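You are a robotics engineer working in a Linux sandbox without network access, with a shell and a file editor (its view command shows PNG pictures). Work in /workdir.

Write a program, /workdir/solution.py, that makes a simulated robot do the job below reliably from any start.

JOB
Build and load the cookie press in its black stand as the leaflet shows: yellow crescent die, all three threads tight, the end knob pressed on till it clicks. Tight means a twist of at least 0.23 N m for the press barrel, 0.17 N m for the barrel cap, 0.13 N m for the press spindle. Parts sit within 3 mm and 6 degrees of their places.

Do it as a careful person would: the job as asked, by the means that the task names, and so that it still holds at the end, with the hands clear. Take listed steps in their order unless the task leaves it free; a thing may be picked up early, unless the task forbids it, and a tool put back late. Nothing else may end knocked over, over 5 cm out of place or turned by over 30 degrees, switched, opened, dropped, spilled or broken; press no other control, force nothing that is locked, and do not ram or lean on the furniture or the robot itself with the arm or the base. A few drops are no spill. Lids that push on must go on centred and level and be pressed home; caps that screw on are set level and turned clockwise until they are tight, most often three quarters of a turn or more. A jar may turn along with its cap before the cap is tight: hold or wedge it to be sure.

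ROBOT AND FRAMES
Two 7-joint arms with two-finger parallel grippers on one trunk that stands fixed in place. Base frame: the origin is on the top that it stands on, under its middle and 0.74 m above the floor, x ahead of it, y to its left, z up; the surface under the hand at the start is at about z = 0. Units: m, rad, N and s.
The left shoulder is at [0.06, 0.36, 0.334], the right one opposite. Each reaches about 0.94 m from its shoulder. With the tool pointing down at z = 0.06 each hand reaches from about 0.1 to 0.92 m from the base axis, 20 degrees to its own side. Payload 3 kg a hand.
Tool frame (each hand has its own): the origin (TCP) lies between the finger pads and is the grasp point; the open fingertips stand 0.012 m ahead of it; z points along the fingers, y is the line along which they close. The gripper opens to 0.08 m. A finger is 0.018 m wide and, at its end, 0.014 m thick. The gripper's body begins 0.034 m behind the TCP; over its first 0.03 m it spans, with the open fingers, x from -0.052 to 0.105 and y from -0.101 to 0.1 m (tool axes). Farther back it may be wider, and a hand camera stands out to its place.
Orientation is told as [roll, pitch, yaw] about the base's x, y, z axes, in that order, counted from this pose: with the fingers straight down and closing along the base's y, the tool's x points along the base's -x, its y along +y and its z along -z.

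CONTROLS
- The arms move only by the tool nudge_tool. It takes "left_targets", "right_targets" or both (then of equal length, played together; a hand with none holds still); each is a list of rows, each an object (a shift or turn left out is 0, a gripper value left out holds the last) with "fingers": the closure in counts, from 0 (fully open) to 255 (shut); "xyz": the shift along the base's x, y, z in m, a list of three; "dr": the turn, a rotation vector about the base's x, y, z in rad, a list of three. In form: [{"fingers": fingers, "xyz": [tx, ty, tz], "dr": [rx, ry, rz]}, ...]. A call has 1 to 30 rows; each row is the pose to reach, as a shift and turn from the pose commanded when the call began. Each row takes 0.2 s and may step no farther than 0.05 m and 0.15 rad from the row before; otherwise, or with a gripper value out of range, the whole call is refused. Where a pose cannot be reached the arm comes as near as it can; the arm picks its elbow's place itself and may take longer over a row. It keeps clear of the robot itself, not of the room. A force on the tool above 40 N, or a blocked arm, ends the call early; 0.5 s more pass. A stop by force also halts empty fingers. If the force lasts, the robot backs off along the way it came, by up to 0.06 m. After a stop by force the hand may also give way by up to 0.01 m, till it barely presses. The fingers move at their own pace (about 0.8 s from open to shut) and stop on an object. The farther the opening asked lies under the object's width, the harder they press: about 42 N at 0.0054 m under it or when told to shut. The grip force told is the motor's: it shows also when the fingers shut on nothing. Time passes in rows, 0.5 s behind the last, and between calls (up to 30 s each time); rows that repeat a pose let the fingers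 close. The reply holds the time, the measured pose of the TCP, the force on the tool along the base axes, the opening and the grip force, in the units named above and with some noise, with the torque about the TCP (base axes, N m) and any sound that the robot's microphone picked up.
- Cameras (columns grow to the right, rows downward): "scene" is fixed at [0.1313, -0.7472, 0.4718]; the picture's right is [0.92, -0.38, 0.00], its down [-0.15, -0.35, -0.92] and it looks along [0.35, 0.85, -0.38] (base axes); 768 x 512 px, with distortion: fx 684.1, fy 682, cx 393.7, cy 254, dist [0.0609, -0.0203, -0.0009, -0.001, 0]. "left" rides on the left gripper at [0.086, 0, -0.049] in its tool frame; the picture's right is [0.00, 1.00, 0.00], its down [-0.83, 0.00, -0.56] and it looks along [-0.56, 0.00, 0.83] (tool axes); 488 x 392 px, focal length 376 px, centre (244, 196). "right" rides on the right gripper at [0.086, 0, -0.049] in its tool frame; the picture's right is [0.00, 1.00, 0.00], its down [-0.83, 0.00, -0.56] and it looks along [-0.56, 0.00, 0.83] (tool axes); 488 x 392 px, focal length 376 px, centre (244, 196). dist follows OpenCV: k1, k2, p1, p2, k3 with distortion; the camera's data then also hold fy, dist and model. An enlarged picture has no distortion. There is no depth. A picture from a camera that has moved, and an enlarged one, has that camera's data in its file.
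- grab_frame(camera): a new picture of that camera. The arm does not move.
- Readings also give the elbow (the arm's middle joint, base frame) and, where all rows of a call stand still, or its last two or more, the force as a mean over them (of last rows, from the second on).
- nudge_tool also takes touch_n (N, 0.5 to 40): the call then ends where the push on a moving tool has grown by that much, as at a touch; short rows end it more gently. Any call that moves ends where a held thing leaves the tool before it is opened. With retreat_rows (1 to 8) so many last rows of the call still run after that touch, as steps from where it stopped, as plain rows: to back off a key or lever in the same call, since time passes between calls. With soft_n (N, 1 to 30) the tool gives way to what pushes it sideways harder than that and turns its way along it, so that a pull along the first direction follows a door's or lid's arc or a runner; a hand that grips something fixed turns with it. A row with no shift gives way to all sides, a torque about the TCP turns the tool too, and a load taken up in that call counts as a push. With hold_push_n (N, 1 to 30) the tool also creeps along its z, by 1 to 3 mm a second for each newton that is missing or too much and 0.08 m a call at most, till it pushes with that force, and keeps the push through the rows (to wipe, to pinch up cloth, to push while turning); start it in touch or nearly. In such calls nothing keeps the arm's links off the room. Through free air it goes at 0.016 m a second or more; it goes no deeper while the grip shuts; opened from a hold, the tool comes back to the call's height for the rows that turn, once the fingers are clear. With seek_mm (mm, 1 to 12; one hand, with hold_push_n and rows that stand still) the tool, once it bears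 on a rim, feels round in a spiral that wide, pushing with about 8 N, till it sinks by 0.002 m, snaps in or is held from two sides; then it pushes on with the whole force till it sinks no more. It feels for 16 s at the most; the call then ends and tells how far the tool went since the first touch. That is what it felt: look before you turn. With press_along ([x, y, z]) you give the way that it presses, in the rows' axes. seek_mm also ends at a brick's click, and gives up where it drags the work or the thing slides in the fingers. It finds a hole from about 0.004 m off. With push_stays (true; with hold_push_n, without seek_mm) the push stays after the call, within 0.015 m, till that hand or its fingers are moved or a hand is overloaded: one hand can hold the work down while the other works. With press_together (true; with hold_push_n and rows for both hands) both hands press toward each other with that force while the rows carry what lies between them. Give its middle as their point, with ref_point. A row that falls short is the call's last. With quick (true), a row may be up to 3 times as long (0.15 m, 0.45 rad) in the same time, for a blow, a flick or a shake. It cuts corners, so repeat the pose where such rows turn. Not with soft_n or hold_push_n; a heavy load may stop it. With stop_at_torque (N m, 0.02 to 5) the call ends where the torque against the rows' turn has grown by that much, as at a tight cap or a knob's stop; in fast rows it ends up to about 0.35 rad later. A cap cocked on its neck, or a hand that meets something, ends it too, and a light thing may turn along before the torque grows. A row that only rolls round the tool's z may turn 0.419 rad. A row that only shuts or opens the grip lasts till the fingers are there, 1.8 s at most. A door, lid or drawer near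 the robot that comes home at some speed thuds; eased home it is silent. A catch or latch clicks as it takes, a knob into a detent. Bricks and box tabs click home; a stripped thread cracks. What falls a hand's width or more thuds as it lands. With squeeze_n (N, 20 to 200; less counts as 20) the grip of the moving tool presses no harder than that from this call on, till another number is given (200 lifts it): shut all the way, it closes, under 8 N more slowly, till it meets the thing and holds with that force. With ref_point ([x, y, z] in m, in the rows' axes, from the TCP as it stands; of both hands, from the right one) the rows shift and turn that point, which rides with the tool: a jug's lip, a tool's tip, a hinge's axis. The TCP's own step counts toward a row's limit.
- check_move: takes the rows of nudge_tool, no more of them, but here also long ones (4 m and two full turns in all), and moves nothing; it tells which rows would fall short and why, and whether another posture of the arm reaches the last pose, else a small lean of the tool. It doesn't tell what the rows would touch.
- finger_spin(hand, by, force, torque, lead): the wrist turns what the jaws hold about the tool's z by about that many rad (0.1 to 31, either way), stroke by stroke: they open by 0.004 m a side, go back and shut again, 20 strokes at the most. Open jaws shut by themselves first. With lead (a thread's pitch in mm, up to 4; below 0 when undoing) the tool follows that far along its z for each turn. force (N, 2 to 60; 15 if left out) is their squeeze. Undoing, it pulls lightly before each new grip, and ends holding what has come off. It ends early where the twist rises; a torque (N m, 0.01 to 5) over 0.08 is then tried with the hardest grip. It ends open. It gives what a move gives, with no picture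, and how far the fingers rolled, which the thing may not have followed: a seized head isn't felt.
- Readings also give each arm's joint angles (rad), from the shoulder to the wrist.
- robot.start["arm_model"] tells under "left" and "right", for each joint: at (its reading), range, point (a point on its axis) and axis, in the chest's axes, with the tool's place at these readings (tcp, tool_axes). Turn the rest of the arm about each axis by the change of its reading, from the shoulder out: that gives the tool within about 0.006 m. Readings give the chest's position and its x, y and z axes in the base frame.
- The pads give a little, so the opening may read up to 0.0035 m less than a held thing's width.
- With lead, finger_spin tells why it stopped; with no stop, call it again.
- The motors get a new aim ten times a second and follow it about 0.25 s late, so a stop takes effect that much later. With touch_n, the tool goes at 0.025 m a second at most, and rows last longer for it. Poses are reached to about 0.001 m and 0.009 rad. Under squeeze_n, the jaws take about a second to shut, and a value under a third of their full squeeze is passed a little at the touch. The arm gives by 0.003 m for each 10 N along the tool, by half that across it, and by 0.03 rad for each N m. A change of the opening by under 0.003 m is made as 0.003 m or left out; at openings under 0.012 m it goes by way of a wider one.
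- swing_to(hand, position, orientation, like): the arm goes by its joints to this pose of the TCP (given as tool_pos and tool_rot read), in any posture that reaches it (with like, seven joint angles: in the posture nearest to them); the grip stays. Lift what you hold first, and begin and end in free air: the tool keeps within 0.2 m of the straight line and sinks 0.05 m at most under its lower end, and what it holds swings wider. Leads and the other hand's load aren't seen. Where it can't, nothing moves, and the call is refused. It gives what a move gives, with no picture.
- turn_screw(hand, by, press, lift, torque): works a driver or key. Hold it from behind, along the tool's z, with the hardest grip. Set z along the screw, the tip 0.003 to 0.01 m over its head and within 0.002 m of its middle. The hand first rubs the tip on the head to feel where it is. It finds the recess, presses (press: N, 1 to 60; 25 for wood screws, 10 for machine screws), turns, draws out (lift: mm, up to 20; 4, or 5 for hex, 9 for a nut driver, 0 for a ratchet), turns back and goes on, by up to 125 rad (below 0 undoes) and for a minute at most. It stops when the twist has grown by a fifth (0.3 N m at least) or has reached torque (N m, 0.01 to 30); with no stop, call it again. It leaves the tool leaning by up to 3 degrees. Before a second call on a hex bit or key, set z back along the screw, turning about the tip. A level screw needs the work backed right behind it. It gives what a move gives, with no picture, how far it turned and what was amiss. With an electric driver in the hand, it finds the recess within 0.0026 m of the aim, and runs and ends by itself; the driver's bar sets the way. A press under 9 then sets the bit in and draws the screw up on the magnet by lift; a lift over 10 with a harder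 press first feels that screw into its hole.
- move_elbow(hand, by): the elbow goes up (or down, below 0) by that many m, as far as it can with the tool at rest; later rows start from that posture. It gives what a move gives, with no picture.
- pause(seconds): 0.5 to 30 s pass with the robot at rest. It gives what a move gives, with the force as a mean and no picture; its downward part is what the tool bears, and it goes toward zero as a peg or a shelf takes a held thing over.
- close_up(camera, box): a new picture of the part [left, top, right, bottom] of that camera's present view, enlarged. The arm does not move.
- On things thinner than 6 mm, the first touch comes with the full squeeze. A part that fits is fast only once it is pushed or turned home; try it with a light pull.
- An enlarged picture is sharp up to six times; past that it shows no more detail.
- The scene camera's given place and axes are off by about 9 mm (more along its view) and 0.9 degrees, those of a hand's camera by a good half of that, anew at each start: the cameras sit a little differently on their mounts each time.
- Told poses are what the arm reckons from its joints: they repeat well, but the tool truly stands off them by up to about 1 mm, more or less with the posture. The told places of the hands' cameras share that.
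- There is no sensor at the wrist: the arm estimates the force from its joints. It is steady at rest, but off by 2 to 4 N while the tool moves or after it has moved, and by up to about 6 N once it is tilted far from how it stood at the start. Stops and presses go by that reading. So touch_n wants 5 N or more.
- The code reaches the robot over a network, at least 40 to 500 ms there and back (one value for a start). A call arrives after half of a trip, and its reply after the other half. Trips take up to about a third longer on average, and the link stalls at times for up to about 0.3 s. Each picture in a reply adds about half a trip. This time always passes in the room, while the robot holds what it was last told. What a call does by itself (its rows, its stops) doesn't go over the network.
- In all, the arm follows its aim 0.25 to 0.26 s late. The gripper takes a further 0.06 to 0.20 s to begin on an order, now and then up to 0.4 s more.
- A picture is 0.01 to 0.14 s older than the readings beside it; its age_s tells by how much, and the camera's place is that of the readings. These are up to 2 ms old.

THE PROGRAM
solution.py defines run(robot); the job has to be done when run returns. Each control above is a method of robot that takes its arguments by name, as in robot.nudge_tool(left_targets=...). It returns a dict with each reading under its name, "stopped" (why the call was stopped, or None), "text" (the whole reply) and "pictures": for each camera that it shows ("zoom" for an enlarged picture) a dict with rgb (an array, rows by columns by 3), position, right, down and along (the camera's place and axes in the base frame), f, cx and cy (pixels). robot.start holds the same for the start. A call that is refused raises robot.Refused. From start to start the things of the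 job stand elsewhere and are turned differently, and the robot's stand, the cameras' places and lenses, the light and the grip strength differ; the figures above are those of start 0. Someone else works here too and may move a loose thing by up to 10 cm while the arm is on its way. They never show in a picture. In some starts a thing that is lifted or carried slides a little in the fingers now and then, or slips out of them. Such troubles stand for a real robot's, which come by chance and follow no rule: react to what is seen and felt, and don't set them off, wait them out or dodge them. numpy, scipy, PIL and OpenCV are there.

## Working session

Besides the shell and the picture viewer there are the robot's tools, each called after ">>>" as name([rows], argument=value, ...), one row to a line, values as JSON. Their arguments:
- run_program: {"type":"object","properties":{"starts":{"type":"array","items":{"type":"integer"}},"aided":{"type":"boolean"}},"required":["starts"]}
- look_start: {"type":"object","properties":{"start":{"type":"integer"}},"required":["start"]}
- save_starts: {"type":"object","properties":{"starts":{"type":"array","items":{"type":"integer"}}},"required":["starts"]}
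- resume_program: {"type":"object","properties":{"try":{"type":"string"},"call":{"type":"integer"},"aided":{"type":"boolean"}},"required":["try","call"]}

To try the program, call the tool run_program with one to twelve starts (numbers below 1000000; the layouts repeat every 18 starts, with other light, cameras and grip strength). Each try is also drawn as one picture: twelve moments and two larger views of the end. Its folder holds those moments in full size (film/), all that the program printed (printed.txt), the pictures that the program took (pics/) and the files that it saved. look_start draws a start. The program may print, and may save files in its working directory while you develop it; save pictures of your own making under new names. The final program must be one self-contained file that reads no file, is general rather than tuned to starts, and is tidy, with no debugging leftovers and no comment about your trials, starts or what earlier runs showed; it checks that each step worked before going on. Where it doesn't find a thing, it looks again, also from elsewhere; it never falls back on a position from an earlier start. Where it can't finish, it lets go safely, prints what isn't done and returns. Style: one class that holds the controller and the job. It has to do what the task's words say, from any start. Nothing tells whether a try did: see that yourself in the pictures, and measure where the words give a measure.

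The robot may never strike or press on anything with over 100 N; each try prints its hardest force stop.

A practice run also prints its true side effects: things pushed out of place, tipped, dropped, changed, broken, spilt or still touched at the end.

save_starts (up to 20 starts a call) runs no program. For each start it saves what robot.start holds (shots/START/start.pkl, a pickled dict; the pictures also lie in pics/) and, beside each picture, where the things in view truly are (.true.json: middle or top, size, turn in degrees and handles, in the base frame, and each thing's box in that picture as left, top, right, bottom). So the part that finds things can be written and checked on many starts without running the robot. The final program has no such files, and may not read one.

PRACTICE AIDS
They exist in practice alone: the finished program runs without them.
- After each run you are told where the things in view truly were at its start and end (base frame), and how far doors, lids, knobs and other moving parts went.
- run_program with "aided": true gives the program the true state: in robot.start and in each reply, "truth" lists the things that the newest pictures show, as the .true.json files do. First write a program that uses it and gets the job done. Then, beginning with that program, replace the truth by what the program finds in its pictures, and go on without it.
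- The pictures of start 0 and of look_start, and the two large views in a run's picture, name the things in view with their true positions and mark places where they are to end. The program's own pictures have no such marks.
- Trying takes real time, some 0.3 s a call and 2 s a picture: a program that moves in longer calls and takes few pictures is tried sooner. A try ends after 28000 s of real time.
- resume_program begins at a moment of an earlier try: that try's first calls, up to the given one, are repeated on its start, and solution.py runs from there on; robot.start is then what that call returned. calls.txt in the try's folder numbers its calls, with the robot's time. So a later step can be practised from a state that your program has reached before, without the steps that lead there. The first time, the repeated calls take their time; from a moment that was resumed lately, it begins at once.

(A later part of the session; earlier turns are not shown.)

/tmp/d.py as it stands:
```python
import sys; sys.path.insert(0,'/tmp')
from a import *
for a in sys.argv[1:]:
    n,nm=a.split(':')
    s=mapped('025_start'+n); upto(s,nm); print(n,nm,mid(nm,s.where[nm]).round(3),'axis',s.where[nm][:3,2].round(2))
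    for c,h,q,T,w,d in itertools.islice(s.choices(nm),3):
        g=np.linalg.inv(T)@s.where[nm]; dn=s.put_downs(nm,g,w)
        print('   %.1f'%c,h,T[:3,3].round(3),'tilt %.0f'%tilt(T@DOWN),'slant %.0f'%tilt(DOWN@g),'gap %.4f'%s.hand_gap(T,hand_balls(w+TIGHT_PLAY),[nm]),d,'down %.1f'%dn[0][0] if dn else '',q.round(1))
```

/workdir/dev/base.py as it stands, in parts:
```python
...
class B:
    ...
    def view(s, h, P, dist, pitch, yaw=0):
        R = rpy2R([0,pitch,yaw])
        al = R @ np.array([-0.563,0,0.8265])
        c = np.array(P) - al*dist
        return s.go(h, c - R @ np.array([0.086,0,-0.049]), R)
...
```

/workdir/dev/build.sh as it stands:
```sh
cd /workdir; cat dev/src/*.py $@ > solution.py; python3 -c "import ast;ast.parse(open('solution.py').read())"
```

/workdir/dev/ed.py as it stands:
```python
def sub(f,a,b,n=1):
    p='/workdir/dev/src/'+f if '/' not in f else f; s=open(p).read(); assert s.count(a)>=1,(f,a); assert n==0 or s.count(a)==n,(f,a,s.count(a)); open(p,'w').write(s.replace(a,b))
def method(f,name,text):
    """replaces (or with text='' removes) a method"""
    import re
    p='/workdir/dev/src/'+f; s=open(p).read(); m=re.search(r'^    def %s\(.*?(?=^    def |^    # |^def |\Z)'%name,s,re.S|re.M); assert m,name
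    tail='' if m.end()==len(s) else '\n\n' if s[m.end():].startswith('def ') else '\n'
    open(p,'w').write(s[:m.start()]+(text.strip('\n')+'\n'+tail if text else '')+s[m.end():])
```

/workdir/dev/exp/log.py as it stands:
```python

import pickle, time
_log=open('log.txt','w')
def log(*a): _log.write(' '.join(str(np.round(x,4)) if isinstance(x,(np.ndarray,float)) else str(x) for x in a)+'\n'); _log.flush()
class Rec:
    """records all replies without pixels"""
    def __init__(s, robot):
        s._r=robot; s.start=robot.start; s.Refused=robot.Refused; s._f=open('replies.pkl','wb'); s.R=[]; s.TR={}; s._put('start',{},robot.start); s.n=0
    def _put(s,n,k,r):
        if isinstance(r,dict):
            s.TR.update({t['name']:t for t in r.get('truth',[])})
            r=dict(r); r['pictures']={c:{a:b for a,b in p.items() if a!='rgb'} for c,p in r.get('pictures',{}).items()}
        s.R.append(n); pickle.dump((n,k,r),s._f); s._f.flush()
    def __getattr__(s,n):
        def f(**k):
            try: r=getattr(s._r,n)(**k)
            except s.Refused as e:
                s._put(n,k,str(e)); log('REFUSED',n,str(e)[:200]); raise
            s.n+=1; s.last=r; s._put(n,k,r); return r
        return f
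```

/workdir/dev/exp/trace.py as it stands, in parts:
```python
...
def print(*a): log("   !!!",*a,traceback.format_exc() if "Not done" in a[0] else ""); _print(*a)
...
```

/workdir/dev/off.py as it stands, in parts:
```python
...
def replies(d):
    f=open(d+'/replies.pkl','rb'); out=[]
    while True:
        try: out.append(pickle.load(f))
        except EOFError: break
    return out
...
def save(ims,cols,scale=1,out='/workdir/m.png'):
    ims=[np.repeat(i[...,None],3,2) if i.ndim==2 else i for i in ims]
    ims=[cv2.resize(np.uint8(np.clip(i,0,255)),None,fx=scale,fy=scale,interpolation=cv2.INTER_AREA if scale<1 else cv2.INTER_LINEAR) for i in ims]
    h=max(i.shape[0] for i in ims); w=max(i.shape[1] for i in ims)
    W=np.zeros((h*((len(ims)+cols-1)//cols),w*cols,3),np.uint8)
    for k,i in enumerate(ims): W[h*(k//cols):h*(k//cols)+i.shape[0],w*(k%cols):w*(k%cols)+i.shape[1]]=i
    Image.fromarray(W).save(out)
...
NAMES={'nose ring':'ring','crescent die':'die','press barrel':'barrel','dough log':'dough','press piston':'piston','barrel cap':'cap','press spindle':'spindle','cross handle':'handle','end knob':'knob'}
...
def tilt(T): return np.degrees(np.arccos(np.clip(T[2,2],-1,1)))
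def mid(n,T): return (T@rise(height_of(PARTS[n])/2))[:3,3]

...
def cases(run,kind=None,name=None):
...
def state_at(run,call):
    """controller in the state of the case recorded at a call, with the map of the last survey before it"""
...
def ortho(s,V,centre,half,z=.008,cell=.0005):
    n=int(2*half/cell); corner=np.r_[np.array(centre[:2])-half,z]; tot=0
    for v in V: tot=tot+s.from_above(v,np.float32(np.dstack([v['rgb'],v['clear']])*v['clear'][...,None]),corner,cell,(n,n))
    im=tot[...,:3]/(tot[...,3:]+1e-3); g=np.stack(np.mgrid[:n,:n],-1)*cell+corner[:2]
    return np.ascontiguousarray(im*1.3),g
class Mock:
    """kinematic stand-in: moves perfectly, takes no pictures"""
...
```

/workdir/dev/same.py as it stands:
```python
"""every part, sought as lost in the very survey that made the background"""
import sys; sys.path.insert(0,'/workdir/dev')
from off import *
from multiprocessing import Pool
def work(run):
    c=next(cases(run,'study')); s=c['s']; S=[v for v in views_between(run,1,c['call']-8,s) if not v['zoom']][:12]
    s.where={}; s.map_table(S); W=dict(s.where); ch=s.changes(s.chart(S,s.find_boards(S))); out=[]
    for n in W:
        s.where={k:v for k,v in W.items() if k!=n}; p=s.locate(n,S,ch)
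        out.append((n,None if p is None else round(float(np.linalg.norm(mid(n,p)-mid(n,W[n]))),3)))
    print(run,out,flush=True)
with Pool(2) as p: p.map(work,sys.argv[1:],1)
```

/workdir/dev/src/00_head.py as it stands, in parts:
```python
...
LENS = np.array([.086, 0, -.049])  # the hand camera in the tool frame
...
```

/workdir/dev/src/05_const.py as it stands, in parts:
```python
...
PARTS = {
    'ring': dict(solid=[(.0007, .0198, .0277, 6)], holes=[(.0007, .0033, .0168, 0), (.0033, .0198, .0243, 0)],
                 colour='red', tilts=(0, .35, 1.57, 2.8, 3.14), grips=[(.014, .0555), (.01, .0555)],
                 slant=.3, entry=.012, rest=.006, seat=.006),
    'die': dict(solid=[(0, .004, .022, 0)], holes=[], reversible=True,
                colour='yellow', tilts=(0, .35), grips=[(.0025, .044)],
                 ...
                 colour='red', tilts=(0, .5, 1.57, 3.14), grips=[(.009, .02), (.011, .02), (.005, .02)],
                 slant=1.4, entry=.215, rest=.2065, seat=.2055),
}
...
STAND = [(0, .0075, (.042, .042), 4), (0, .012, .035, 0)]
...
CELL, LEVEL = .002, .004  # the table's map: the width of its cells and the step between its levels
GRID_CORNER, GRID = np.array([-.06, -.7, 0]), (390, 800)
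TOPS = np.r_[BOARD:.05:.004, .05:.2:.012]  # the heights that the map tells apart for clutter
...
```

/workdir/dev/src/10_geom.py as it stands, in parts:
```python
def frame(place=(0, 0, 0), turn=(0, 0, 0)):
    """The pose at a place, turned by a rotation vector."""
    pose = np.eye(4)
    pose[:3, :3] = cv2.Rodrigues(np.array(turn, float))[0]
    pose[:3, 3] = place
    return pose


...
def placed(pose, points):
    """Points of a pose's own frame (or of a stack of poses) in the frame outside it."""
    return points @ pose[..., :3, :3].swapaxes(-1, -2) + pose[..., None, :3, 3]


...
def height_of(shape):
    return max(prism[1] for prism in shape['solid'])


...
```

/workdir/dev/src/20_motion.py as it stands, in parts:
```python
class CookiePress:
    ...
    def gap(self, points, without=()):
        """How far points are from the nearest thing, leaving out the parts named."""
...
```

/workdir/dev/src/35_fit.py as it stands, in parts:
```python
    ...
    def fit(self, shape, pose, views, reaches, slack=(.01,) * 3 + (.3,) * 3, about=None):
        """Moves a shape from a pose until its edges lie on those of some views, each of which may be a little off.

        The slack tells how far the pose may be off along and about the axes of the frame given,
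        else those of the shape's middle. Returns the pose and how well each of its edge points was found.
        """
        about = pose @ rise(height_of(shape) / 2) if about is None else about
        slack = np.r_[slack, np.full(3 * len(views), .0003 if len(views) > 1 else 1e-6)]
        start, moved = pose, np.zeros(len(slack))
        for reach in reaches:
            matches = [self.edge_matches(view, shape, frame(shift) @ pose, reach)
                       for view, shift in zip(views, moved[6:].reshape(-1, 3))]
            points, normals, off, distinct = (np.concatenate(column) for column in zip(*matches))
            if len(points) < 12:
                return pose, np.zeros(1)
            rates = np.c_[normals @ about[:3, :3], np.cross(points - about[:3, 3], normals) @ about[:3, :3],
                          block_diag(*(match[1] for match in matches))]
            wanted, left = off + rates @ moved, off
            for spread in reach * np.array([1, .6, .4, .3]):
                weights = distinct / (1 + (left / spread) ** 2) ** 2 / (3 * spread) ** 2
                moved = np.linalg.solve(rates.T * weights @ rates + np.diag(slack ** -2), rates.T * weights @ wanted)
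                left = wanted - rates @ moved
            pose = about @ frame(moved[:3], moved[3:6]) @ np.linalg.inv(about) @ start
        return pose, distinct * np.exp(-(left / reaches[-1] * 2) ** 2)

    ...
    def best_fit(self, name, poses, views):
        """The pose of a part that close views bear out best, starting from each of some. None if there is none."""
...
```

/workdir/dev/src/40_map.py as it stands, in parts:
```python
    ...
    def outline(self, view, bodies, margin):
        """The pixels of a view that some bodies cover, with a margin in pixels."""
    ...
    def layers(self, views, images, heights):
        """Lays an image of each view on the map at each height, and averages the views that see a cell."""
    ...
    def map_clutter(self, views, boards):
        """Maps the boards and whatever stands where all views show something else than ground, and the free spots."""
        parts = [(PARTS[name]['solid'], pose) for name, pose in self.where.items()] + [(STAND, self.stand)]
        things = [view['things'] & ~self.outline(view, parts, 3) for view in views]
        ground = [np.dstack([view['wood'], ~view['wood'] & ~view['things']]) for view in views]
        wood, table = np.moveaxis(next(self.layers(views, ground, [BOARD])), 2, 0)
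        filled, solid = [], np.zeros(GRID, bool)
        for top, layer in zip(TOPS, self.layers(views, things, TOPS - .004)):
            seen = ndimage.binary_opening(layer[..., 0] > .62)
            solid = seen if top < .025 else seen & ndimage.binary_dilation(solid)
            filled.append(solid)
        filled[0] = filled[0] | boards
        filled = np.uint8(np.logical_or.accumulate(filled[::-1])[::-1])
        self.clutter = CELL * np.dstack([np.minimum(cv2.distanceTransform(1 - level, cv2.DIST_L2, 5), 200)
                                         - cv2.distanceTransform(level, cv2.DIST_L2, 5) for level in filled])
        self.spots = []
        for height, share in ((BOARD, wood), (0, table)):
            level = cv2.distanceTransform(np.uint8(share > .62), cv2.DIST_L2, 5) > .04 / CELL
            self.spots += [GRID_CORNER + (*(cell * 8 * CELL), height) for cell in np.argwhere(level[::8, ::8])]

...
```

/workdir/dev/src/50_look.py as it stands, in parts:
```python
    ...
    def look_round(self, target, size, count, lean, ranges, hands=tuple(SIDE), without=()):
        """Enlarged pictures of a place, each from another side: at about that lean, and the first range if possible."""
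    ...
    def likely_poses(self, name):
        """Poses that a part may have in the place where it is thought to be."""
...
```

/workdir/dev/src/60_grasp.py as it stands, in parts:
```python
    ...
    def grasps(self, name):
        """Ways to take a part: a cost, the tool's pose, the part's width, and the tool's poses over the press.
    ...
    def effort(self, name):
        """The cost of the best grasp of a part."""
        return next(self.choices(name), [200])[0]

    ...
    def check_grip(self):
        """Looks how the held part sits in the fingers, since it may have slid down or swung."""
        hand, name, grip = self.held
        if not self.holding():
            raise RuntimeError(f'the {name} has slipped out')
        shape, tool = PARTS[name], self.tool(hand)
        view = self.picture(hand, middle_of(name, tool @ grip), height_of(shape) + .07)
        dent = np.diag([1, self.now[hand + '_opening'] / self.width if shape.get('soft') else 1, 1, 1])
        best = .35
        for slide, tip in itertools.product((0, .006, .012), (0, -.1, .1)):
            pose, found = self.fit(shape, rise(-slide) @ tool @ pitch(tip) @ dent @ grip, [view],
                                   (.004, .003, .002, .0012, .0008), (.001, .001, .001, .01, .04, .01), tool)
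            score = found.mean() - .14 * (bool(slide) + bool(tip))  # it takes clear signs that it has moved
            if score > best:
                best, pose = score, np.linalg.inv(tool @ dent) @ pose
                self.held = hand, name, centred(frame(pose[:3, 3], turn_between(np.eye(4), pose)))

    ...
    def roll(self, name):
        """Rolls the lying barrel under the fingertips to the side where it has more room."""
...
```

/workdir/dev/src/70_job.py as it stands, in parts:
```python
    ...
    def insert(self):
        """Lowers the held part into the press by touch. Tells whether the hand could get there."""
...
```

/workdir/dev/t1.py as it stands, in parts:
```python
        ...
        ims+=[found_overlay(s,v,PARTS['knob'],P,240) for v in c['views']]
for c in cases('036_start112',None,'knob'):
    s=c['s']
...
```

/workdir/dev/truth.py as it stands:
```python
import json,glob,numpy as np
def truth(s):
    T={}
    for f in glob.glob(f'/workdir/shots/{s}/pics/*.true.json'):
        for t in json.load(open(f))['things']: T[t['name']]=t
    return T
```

```bash
cd /workdir; cat > dev/t2.py <<'EOF'
import sys; sys.path.insert(0,'/workdir/dev')
from off import *
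run='036_start121'; s,c=state_at(run,235); print({n:mid(n,p) for n,p in s.where.items()})
H=((s.clutter<=0)*TOPS).max(2)
im,g=ortho(s,s.S,(.3,.56),.25,cell=.001)
cells=np.clip(np.int32((g-GRID_CORNER[:2])/CELL+.5),0,np.array(GRID)-1); h=H[cells[...,0],cells[...,1]]
print(h.max()); save([im,cv2.applyColorMap(np.uint8(h/.2*255),cv2.COLORMAP_JET)[...,::-1]],2)
EOF
python3 dev/t2.py
```

```text
{'cap': array([0.3518, 0.0641, 0.0224]), 'dough': array([0.415 , 0.3606, 0.0167]), 'handle': array([ 0.3099, -0.1068,  0.015 ]), 'piston': array([ 0.247 , -0.0276,  0.0276]), 'spindle': array([ 0.3603, -0.1597,  0.0627]), 'knob': array([ 0.3693, -0.2139,  0.0085]), 'ring': array([0.33  , 0.1303, 0.0159]), 'die': array([0.3301, 0.1304, 0.0104]), 'barrel': array([0.2713, 0.4953, 0.027 ])}
0.19399999999999995
```

View /workdir/m.png

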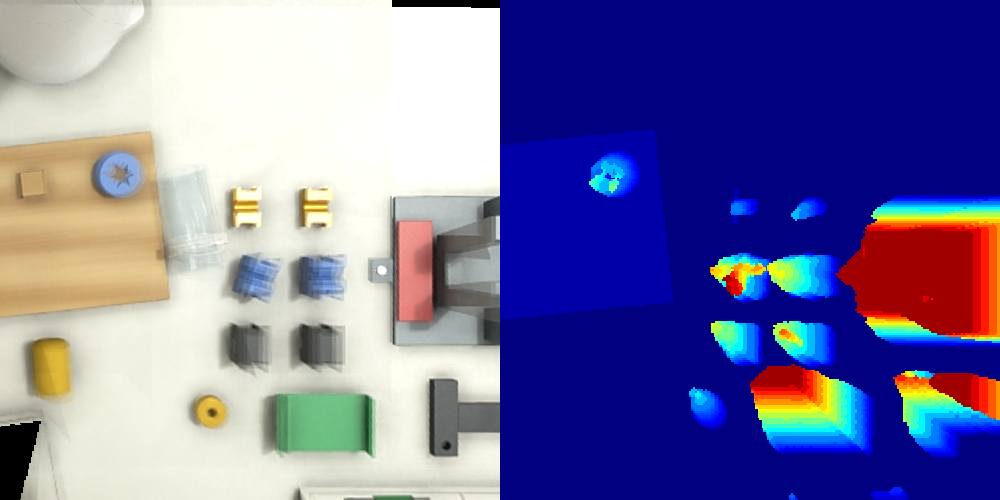

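```bash
cd /workdir; cat > dev/t4.py <<'EOF'
import sys; sys.path.insert(0,'/workdir/dev')
from off import *
ims=[]
for run,call in (('036_start121',235),('036_start124',None),('036_start112',None)):
    if call is None: call=next(cases(run,'study'))['call']
    s,c=state_at(run,call); views=s.S; A={}
    for x in replies('runs/'+run)[:call]:
        if not isinstance(x[2],str):
            for t in x[2].get('truth',[]): A[t['name'],round(t['centre'][1],2)]=t
    parts=[(PARTS[n]['solid'],p) for n,p in s.where.items()]+[(STAND,s.stand)]
    things=[v['things']&~s.outline(v,parts,3) for v in views]
    L=list(s.layers(views,[np.dstack([t,~ndimage.binary_closing(v['things'],iterations=2)]) for t,v in zip(things,views)],TOPS-.004))
    im,g=ortho(s,s.S,(.33,s.stand[1,3]+.52),.22,cell=.0012); ims.append(im); cells=np.clip(np.int32((g-GRID_CORNER[:2])/CELL+.5),0,np.array(GRID)-1); Hs=[]
    for mode in range(3):
        filled,solid=[],np.zeros(GRID,bool)
        for top,layer in zip(TOPS,L):
            ok=layer[...,0]>.62
            if mode and top>.045: ok&=layer[...,1]<.05
            seen=ndimage.binary_opening(ok,iterations=2 if mode==2 and top>.045 else 1)
            solid=seen if top<.025 else seen&(ndimage.binary_dilation(solid) if mode<2 or top<.045 else solid)
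            filled.append(solid)
        H=(np.dstack(filled)*TOPS).max(2); Hs.append(H); ims.append(cv2.applyColorMap(np.uint8(H[cells[...,0],cells[...,1]]/.2*255),cv2.COLORMAP_JET)[...,::-1])
    for (n,y),t in sorted(A.items()):
        if n in NAMES or 'leaflet' in n or 'board' in n or y>.86: continue
        i,j=np.int32((np.array(t['centre'][:2])-GRID_CORNER[:2])/CELL); print(run[-3:],n,y,t['foot_top_z'][1],[round(float(H[i-9:i+10,j-9:j+10].max()),3) for H in Hs])
save(ims,4)
EOF
python3 dev/t4.py
```

```text
121 bridge bar 0.82 0.012 [0.158, 0.158, 0.146]
121 dough chute 0.63 0.034 [0.158, 0.146, 0.146]
121 flower die 0.26 0.02 [0.098, 0.062, 0.05]
121 lower bearing block 0.56 0.018 [0.05, 0.05, 0.044]
121 lower bearing block 0.62 0.018 [0.062, 0.05, 0.05]
121 middle bearing block 0.56 0.041 [0.194, 0.098, 0.098]
121 middle bearing block 0.62 0.041 [0.098, 0.086, 0.086]
121 star die 0.43 0.02 [0.098, 0.05, 0.05]
121 thumb nut 0.52 0.016 [0.074, 0.05, 0.044]
121 upper bearing block 0.56 0.038 [0.098, 0.086, 0.074]
121 upper bearing block 0.62 0.038 [0.122, 0.086, 0.086]
124 dough chute 0.58 0.034 [0.134, 0.134, 0.134]
124 flower die 0.19 0.02 [0.11, 0.05, 0.05]
124 lower bearing block 0.51 0.018 [0.044, 0.044, 0.044]
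124 middle bearing block 0.51 0.041 [0.098, 0.074, 0.062]
124 middle bearing block 0.57 0.041 [0.11, 0.098, 0.086]
124 star die 0.36 0.02 [0.086, 0.062, 0.05]
124 thumb nut 0.47 0.016 [0.062, 0.048, 0.044]
124 upper bearing block 0.51 0.038 [0.086, 0.074, 0.062]
124 upper bearing block 0.57 0.038 [0.098, 0.086, 0.074]
112 dough chute 0.48 0.034 [0.134, 0.11, 0.11]
112 dough chute 0.86 0.034 [0.134, 0.134, 0.134]
112 flower die 0.1 0.02 [0.074, 0.05, 0.05]
112 lower bearing block 0.41 0.018 [0.05, 0.044, 0.044]
112 lower bearing block 0.47 0.018 [0.062, 0.044, 0.044]
112 middle bearing block 0.41 0.041 [0.086, 0.062, 0.062]
112 middle bearing block 0.47 0.041 [0.086, 0.074, 0.062]
112 star die 0.27 0.02 [0.086, 0.05, 0.05]
112 thumb nut 0.37 0.016 [0.062, 0.05, 0.044]
112 upper bearing block 0.41 0.038 [0.062, 0.062, 0.05]
112 upper bearing block 0.47 0.038 [0.086, 0.062, 0.062]
```

View /workdir/m.png

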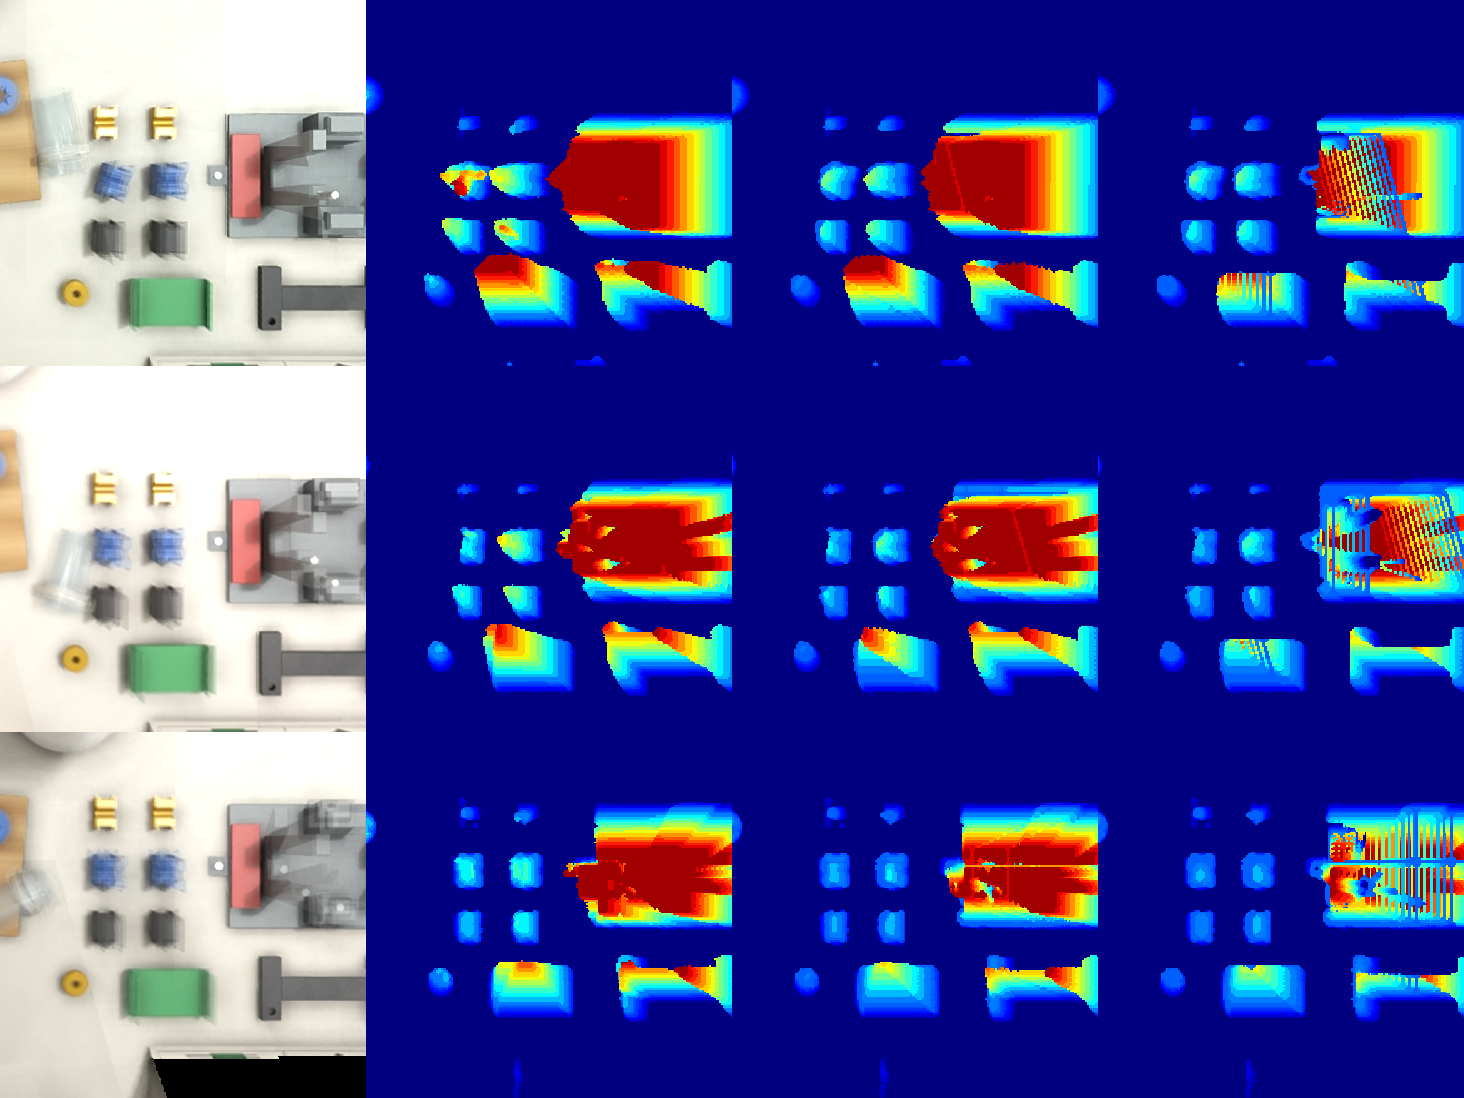

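```bash
cd /workdir; python3 - <<'EOF'
import sys; sys.path.insert(0,'dev')
from ed import *
sub('40_map.py','''        things = [view['things'] & ~self.outline(view, parts, 3) for view in views]
''','''        things = [np.dstack([view['things'] & ~self.outline(view, parts, 3),
                             ndimage.binary_opening(~view['things'], iterations=2)]) for view in views]
''')
sub('40_map.py','''            seen = ndimage.binary_opening(layer[..., 0] > .62)
''','''            denied = (layer[..., 1] > .05) & (top > .045)  # higher up, it takes but one view of bare ground behind
            seen = ndimage.binary_opening((layer[..., 0] > .62) & ~denied)
''')
EOF
cat > dev/t2.py <<'EOF'
import sys; sys.path.insert(0,'/workdir/dev')
from off import *
run='036_start121'; s,c=state_at(run,235); s.where['barrel']=s.best_fit('barrel',s.likely_poses('barrel'),c['views']); m=Mock(s)
print(len(s.grasps('barrel')),s.effort('barrel'))
try: s.roll('barrel'); print('rolled')
except RuntimeError as e: print(e)
run='036_start113'; s,c=state_at(run,459); m=Mock(s); t=mid('knob',s.where['knob'])
for k in (1,2,3):
    s.surveys=k; V=s.look_round(t,.07,3,.55,(.24,.36),without=['knob'])
    for v in V:
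        e=placed(v['tool'],LENS[None])[0]; print(k,v['hand'],e-t,s.gap(t+(e-t)*np.linspace(.15,1,40)[:,None],['knob']).min())
EOF
python3 dev/t2.py; cat > dev/restudy.py <<'EOF'
"""restudy.py NAME RUNS: best_fit on all study cases"""
import sys; sys.path.insert(0,'/workdir/dev')
from off import *
from multiprocessing import Pool
n=sys.argv[1]
def work(r):
    seen=set()
    for c in cases(r,'study',n):
        if c['call'] in seen or not c['truth']: continue
        seen.add(c['call']); s=c['s']; t=c['truth']; there=np.linalg.norm(mid(n,s.where[n])-t['centre'])<.02
        P=s.best_fit(n,s.likely_poses(n),c['views'])
        if P is None: msg='none'; bad=there
        else:
            e=(mid(n,P)-t['centre'])*1000; f=s.fit(PARTS[n],P,c['views'],(.0008,))[1].mean(); msg='%s t%.0f/%d share %.2f'%(e.round(1),tilt(P),t['tilt'],f); bad=abs(e).max()>1.6 or abs(tilt(P)-t['tilt'])>4 or f<.6
        if bad: print(r,c['call'],'there' if there else 'absent',msg,flush=True)
with Pool(2) as p: p.map(work,sys.argv[2:],1)
EOF
timeout 450 python3 dev/restudy.py knob $(cd runs; ls -d 034* 036*)
```

```text
101 45.8542911611335
rolled
1 right [0.1717 0.     0.1676] 0.0269362543076275
1 right [-0.     -0.114   0.2112] 0.030648540750184222
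1 right [-0.0341  0.0197  0.2367] 0.034142471584604005
2 right [ 0.     -0.114   0.2112] 0.030648540750184222
2 right [0.1717 0.     0.1676] 0.026936254307627538
2 right [-0.0394  0.      0.2367] 0.03650918521582927
3 right [ 0.1717 -0.      0.1676] 0.026936254307627538
3 right [-0.     -0.114   0.2112] 0.030648540750184264
3 right [0.1487 0.0859 0.1676] 0.03144828352673626
036_start113 459 there [ 0.2  0.2 -1.3] t1/0 share 0.57
036_start113 495 there [ 0.   0.  -1.1] t1/0 share 0.57
036_start113 507 absent [-74.3 653.    4.8] t67/0 share 0.46
036_start113 514 absent [ -7.9 654.3   1.6] t64/0 share 0.49
036_start113 558 there [ 0.1  0.1 -0.9] t2/0 share 0.57
036_start113 567 there [-0.   0.1 -1.2] t2/0 share 0.55
036_start113 576 there [-0.   0.  -1.1] t2/0 share 0.56
036_start113 616 there [-0.   0.1 -1.1] t2/0 share 0.58
036_start113 635 absent [ -6.9 661.8  -0.9] t93/0 share 0.46
036_start113 677 there [-0.2  0.2 -1. ] t1/0 share 0.56
036_start113 689 absent [-71.3 654.7   0.4] t67/0 share 0.45
```

```bash
cd /workdir; sed -i 's/or f<.6$/or f<.8/' dev/restudy.py; timeout 550 python3 dev/restudy.py knob $(cd runs; ls -d 034* 036* | grep -v 113); python3 dev/griphyp.py knob $(cd runs; ls -d 034* 036*) | cut -c1-120
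```

```text
034_start42 486 there [ 0.   0.2 -0.8] t1/0 share 0.68
034_start46 457 there [0.6 0.4 0.5] t86/88 share 0.79
034_start47 565 there [-0.5  0.5 -0.4] t179/180 share 0.75
034_start49 529 there [ 0.1  0.4 -0.8] t2/0 share 0.76
034_start47 591 there [-0.3 -0.7 -0.1] t87/88 share 0.72
034_start50 782 there [ 0.3  0.3 -0.3] t32/33 share 0.77
036_start108 446 there [-0.5 -0.2 -0.5] t28/29 share 0.73
036_start109 624 there [-0.2 -0.2 -0.8] t87/88 share 0.73
036_start115 478 there [-0.3 -0.8 -0.5] t1/0 share 0.78
036_start124 487 there [0.7 0.3 0.1] t88/90 share 0.70
034_start42 503 knob err [-0.2  1.  -0.1] | base 0.00 n1 c0.93 | best other #6 0.40 n23 c0.56
034_start43 514 knob err [ 0.4 -0.  -0.6] | base 0.00 n1 c0.98 | best other #5 0.49 n19 c0.77
034_start45 623 knob err [ 0.5 -0.5 -0.2] | base 0.00 n1 c0.95 | best other #4 0.44 n25 c0.84
034_start46 477 knob err [-0.2 -0.4  0.4] | base 0.95 n71 c0.81 | best other #2 0.64 n78 c0.80
034_start47 580 knob err [-0.5  0.1 -1.2] | base 0.72 n14 c0.99 | best other #1 0.74 n15 c1.00
034_start47 611 knob err [-0.6  0.  -0.3] | base 0.83 n81 c0.98 | best other #2 0.69 n81 c0.95
034_start49 548 knob err [-0.6  0.8 -1.4] | base 0.54 n20 c0.94 | best other #2 0.42 n22 c0.94
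034_start50 797 knob err [-0.  -0.7 -1.7] | base 0.00 n1 c0.89 | best other #4 0.43 n31 c0.72
036_start108 470 knob err [-0.6 -0.2 -0.2] | base 0.99 n12 c1.00 | best other #2 0.82 n12 c0.99
036_start109 612 knob err [-0.2  0.1 -0.3] | base 0.79 n87 c0.84 | best other #3 0.79 n88 c0.85
036_start109 650 knob err [-0.8  0.2  0.5] | base 0.83 n82 c0.98 | best other #1 0.73 n82 c1.00
036_start112 434 knob err [ 0.2  1.9 -0.7] | base 0.31 n26 c0.93 | best other #5 0.45 n34 c0.68
036_start112 445 knob err [ 1.1  0.8 -1.4] | base 0.41 n27 c0.88 | best other #1 0.41 n21 c0.89
036_start114 527 knob err [ 0.   1.3 -0.8] | base 0.00 n1 c0.93 | best other #4 0.33 n26 c0.80
036_start115 496 knob err [ 0.2  0.5 -0.3] | base 0.00 n1 c0.97 | best other #3 0.42 n25 c0.80
036_start116 481 knob err [-0.2 -0.1 -0.7] | base 0.00 n1 c1.00 | best other #2 0.86 n12 c0.99
036_start117 587 knob err [-0.3 -0.1  0.5] | base 0.00 n1 c0.86 | best other #7 0.41 n36 c0.66
036_start121 703 knob err [ 0.  -0.2 -0.9] | base 0.00 n1 c0.98 | best other #2 0.74 n12 c0.99
036_start124 474 knob err [ 0.7  0.2 -0.9] | base 0.86 n14 c1.00 | best other #3 0.83 n16 c1.00
036_start124 513 knob err [ 0.2  0.  -0.2] | base 0.83 n81 c0.98 | best other #1 0.66 n83 c0.99
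036_start125 412 knob err [ 0.2  0.1 -0.1] | base 0.00 n1 c0.92 | best other #7 0.43 n36 c0.60
036_start129 499 knob err [ 0.6 -0.  -1.6] | base 0.00 n1 c0.92 | best other #8 0.43 n34 c0.56
```

View /workdir/m.png

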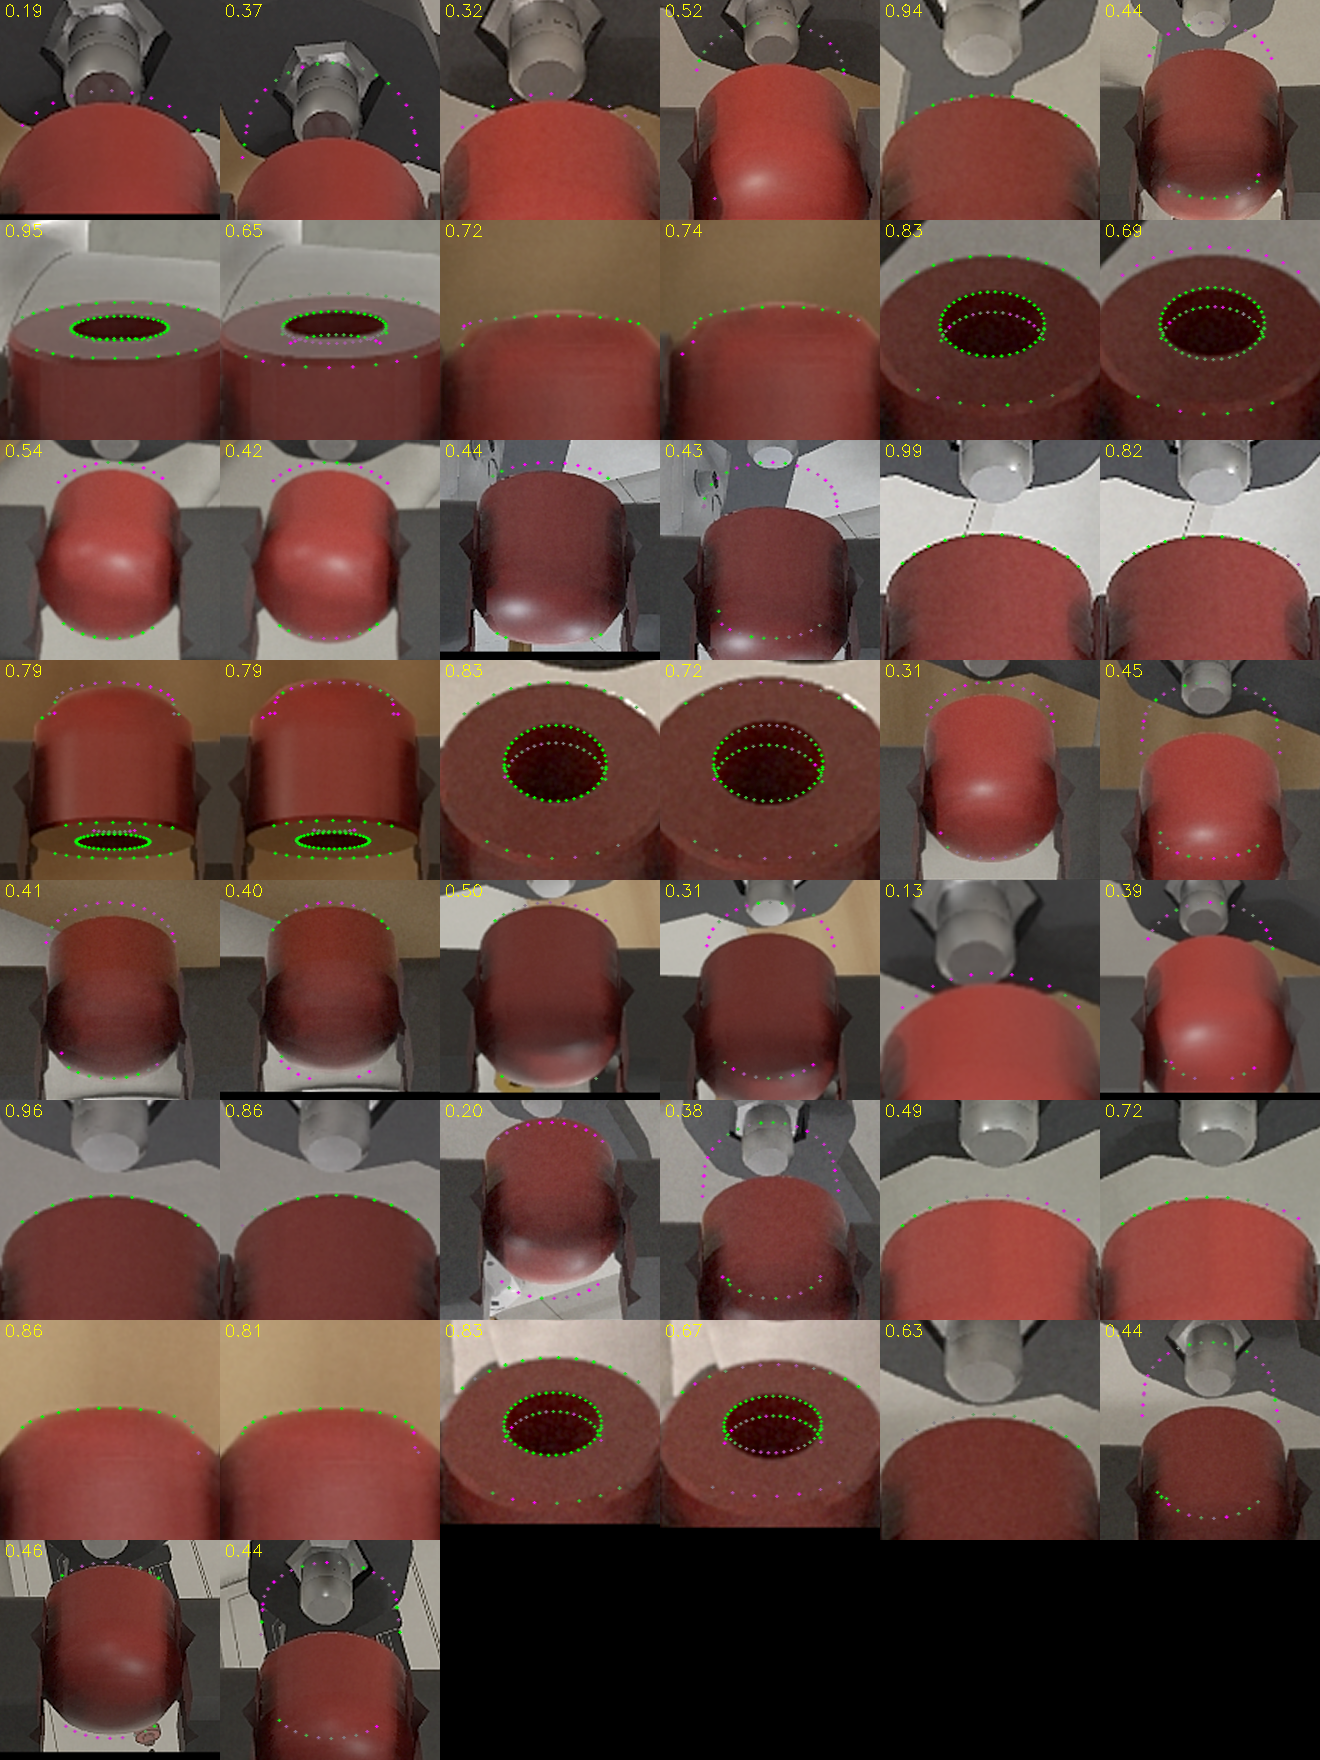

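```bash
cd /workdir; python3 - <<'EOF'
import sys; sys.path.insert(0,'dev')
from ed import *
sub('05_const.py',"entry=.215, rest=.2065, seat=.2055),","entry=.215, rest=.2065, seat=.2055, share=.55),")
sub('35_fit.py',"if len(points) < 12:","if len(points) < 6:")
EOF
python3 dev/griphyp.py knob $(cd runs; ls -d 034* 036*) | cut -c1-120; cat > dev/relast.py <<'EOF'
import sys; sys.path.insert(0,'/workdir/dev')
from off import *
n=sys.argv[1]
for r in sys.argv[2:]:
    for c in cases(r,'last',n):
        s=c['s']; t=c['truth']; P=s.where[n]; m=mid(n,P)
        Q,f=s.fit(PARTS[n],P,c['views'],(.004,.003,.002,.0012),(.002,.002,.0004,.01,.01,.02),frame(m))
        print(r[-6:],c['call'],((mid(n,Q)-t['centre'])*1000).round(1),'%.2f n%d'%(f.mean(),len(f)),end=' | ')
    print()
EOF
python3 dev/relast.py knob $(cd runs; ls -d 036*); python3 dev/same.py 036_start113 036_start109
```

```text
034_start42 503 knob err [-0.2  1.  -0.1] | base 0.19 n11 c0.94 | best other #1 0.95 n11 c1.00
034_start43 514 knob err [ 0.4 -0.  -0.6] | base 0.98 n11 c1.00 | best other #1 0.95 n11 c1.00
034_start45 623 knob err [ 0.5 -0.5 -0.2] | base 0.99 n10 c0.95 | best other #1 0.95 n10 c0.95
034_start46 477 knob err [-0.2 -0.4  0.4] | base 0.95 n71 c0.81 | best other #2 0.64 n78 c0.80
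034_start47 580 knob err [-0.5  0.1 -1.2] | base 0.72 n14 c0.99 | best other #1 0.74 n15 c1.00
034_start47 611 knob err [-0.6  0.  -0.3] | base 0.83 n81 c0.98 | best other #2 0.69 n81 c0.95
034_start49 548 knob err [-0.6  0.8 -1.4] | base 0.54 n20 c0.94 | best other #1 0.53 n20 c0.95
034_start50 797 knob err [-0.  -0.7 -1.7] | base 0.40 n15 c0.88 | best other #1 0.73 n11 c0.88
036_start108 470 knob err [-0.6 -0.2 -0.2] | base 0.99 n12 c1.00 | best other #1 0.96 n11 c1.00
036_start109 612 knob err [-0.2  0.1 -0.3] | base 0.79 n87 c0.84 | best other #3 0.79 n88 c0.85
036_start109 650 knob err [-0.8  0.2  0.5] | base 0.83 n82 c0.98 | best other #1 0.73 n82 c1.00
036_start112 434 knob err [ 0.2  1.9 -0.7] | base 0.31 n26 c0.93 | best other #5 0.45 n34 c0.68
036_start112 445 knob err [ 1.1  0.8 -1.4] | base 0.41 n27 c0.88 | best other #1 0.41 n21 c0.89
036_start114 527 knob err [ 0.   1.3 -0.8] | base 0.92 n12 c0.93 | best other #1 0.91 n11 c0.93
036_start115 496 knob err [ 0.2  0.5 -0.3] | base 0.88 n11 c1.00 | best other #1 0.98 n10 c1.00
036_start116 481 knob err [-0.2 -0.1 -0.7] | base 0.99 n11 c1.00 | best other #1 0.93 n11 c1.00
036_start117 587 knob err [-0.3 -0.1  0.5] | base 0.71 n21 c0.89 | best other #2 0.72 n21 c0.90
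036_start121 703 knob err [ 0.  -0.2 -0.9] | base 0.88 n11 c1.00 | best other #1 0.88 n11 c1.00
036_start124 474 knob err [ 0.7  0.2 -0.9] | base 0.86 n14 c1.00 | best other #3 0.83 n16 c1.00
036_start124 513 knob err [ 0.2  0.  -0.2] | base 0.83 n81 c0.98 | best other #1 0.66 n83 c0.99
036_start125 412 knob err [ 0.2  0.1 -0.1] | base 0.97 n12 c0.93 | best other #1 0.93 n11 c0.93
036_start129 499 knob err [ 0.6 -0.  -1.6] | base 0.60 n19 c0.91 | best other #1 0.72 n17 c0.91
art108 456 [-0.2  0.  -0.1] 0.83 n55 | art108 460 [-0.1  0.1 -0.2] 0.83 n56 | 
art109 599 [ 1.1  0.4 -0.3] 0.72 n134 | art109 603 [ 1.2  0.2 -0.5] 0.78 n133 | art109 635 [-0.3 -0.1 -0.6] 0.79 n134 | art109 639 [-0.3 -0.1 -0.6] 0.83 n134 | 
art112 419 [ 0.1 -0.3 -1.3] 0.71 n56 | art112 423 [ 0.5 -0.1 -1.4] 0.69 n54 | 

art114 500 [ 1.   0.7 -1.3] 0.83 n57 | art114 504 [ 1.1  0.8 -1.3] 0.82 n54 | 
art115 483 [-0.1 -0.8 -1.2] 0.68 n55 | art115 485 [-0.1 -0.8 -1.2] 0.70 n57 | 
art116 470 [-0.1  0.3 -0.8] 0.85 n56 | art116 472 [-0.3  0.3 -0.8] 0.81 n54 | 
art117 575 [-0.5  0.3 -0.8] 0.75 n58 | art117 578 [-0.4  0.4 -0.9] 0.70 n57 | 
art121 637 [40.5 46.9 -0.9] 0.15 n57 | art121 692 [ 0.1 -0.1 -1.4] 0.79 n57 | art121 694 [-0.1 -0.3 -1.5] 0.74 n55 | 
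art124 463 [-0.8  0.9 -0.5] 0.79 n134 | art124 465 [-0.8  1.2 -0.6] 0.86 n130 | art124 500 [ 1.  -0.5  0.4] 0.77 n131 | art124 502 [ 0.8 -0.7  0.3] 0.81 n134 | 
art125 400 [ 0.3 -0.1 -0.6] 0.85 n57 | art125 402 [ 0.5  0.  -0.7] 0.81 n57 | 
art129 484 [-0.2  0.3 -0.4] 0.83 n56 | art129 487 [ 0.   0.2 -0.4] 0.83 n55 | 
036_start109 [('ring', 0.0), ('cap', 0.0), ('die', 0.0), ('dough', 0.0), ('handle', 0.0), ('piston', 0.0), ('barrel', 0.0), ('spindle', 0.0), ('knob', 0.0)]
036_start113 [('ring', 0.0), ('cap', 0.0), ('die', 0.0), ('dough', 0.0), ('handle', 0.0), ('piston', 0.0), ('barrel', 0.0), ('spindle', 0.0), ('knob', 0.001)]
```

```bash
cd /workdir; python3 - <<'EOF'
import sys; sys.path.insert(0,'dev')
from ed import *
sub('60_grasp.py',"itertools.product((0, .006, .012), (0, -.1, .1)):","itertools.product((0, .006, .012), (0, -.1, .1) if height_of(shape) > .04 else (0,)):")
sub('60_grasp.py',"since it may have slid down or swung.","since it may have slid down or, if it is long, swung.")
EOF
cp -r dev/src dev/old/src_037; bash dev/build.sh dev/exp/log.py dev/exp/trace.py dev/exp/cases.py; awk 'length>120' dev/src/*.py; python3 -m pyflakes <(cat dev/src/*.py) 2>&1 | head
```

```text
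        edges = [np.int8(np.clip(now - np.float32(.8) * old, -100, 100)) for now, old in zip(chart[:4], self.background)]
python3.13: No module named pyflakes
```

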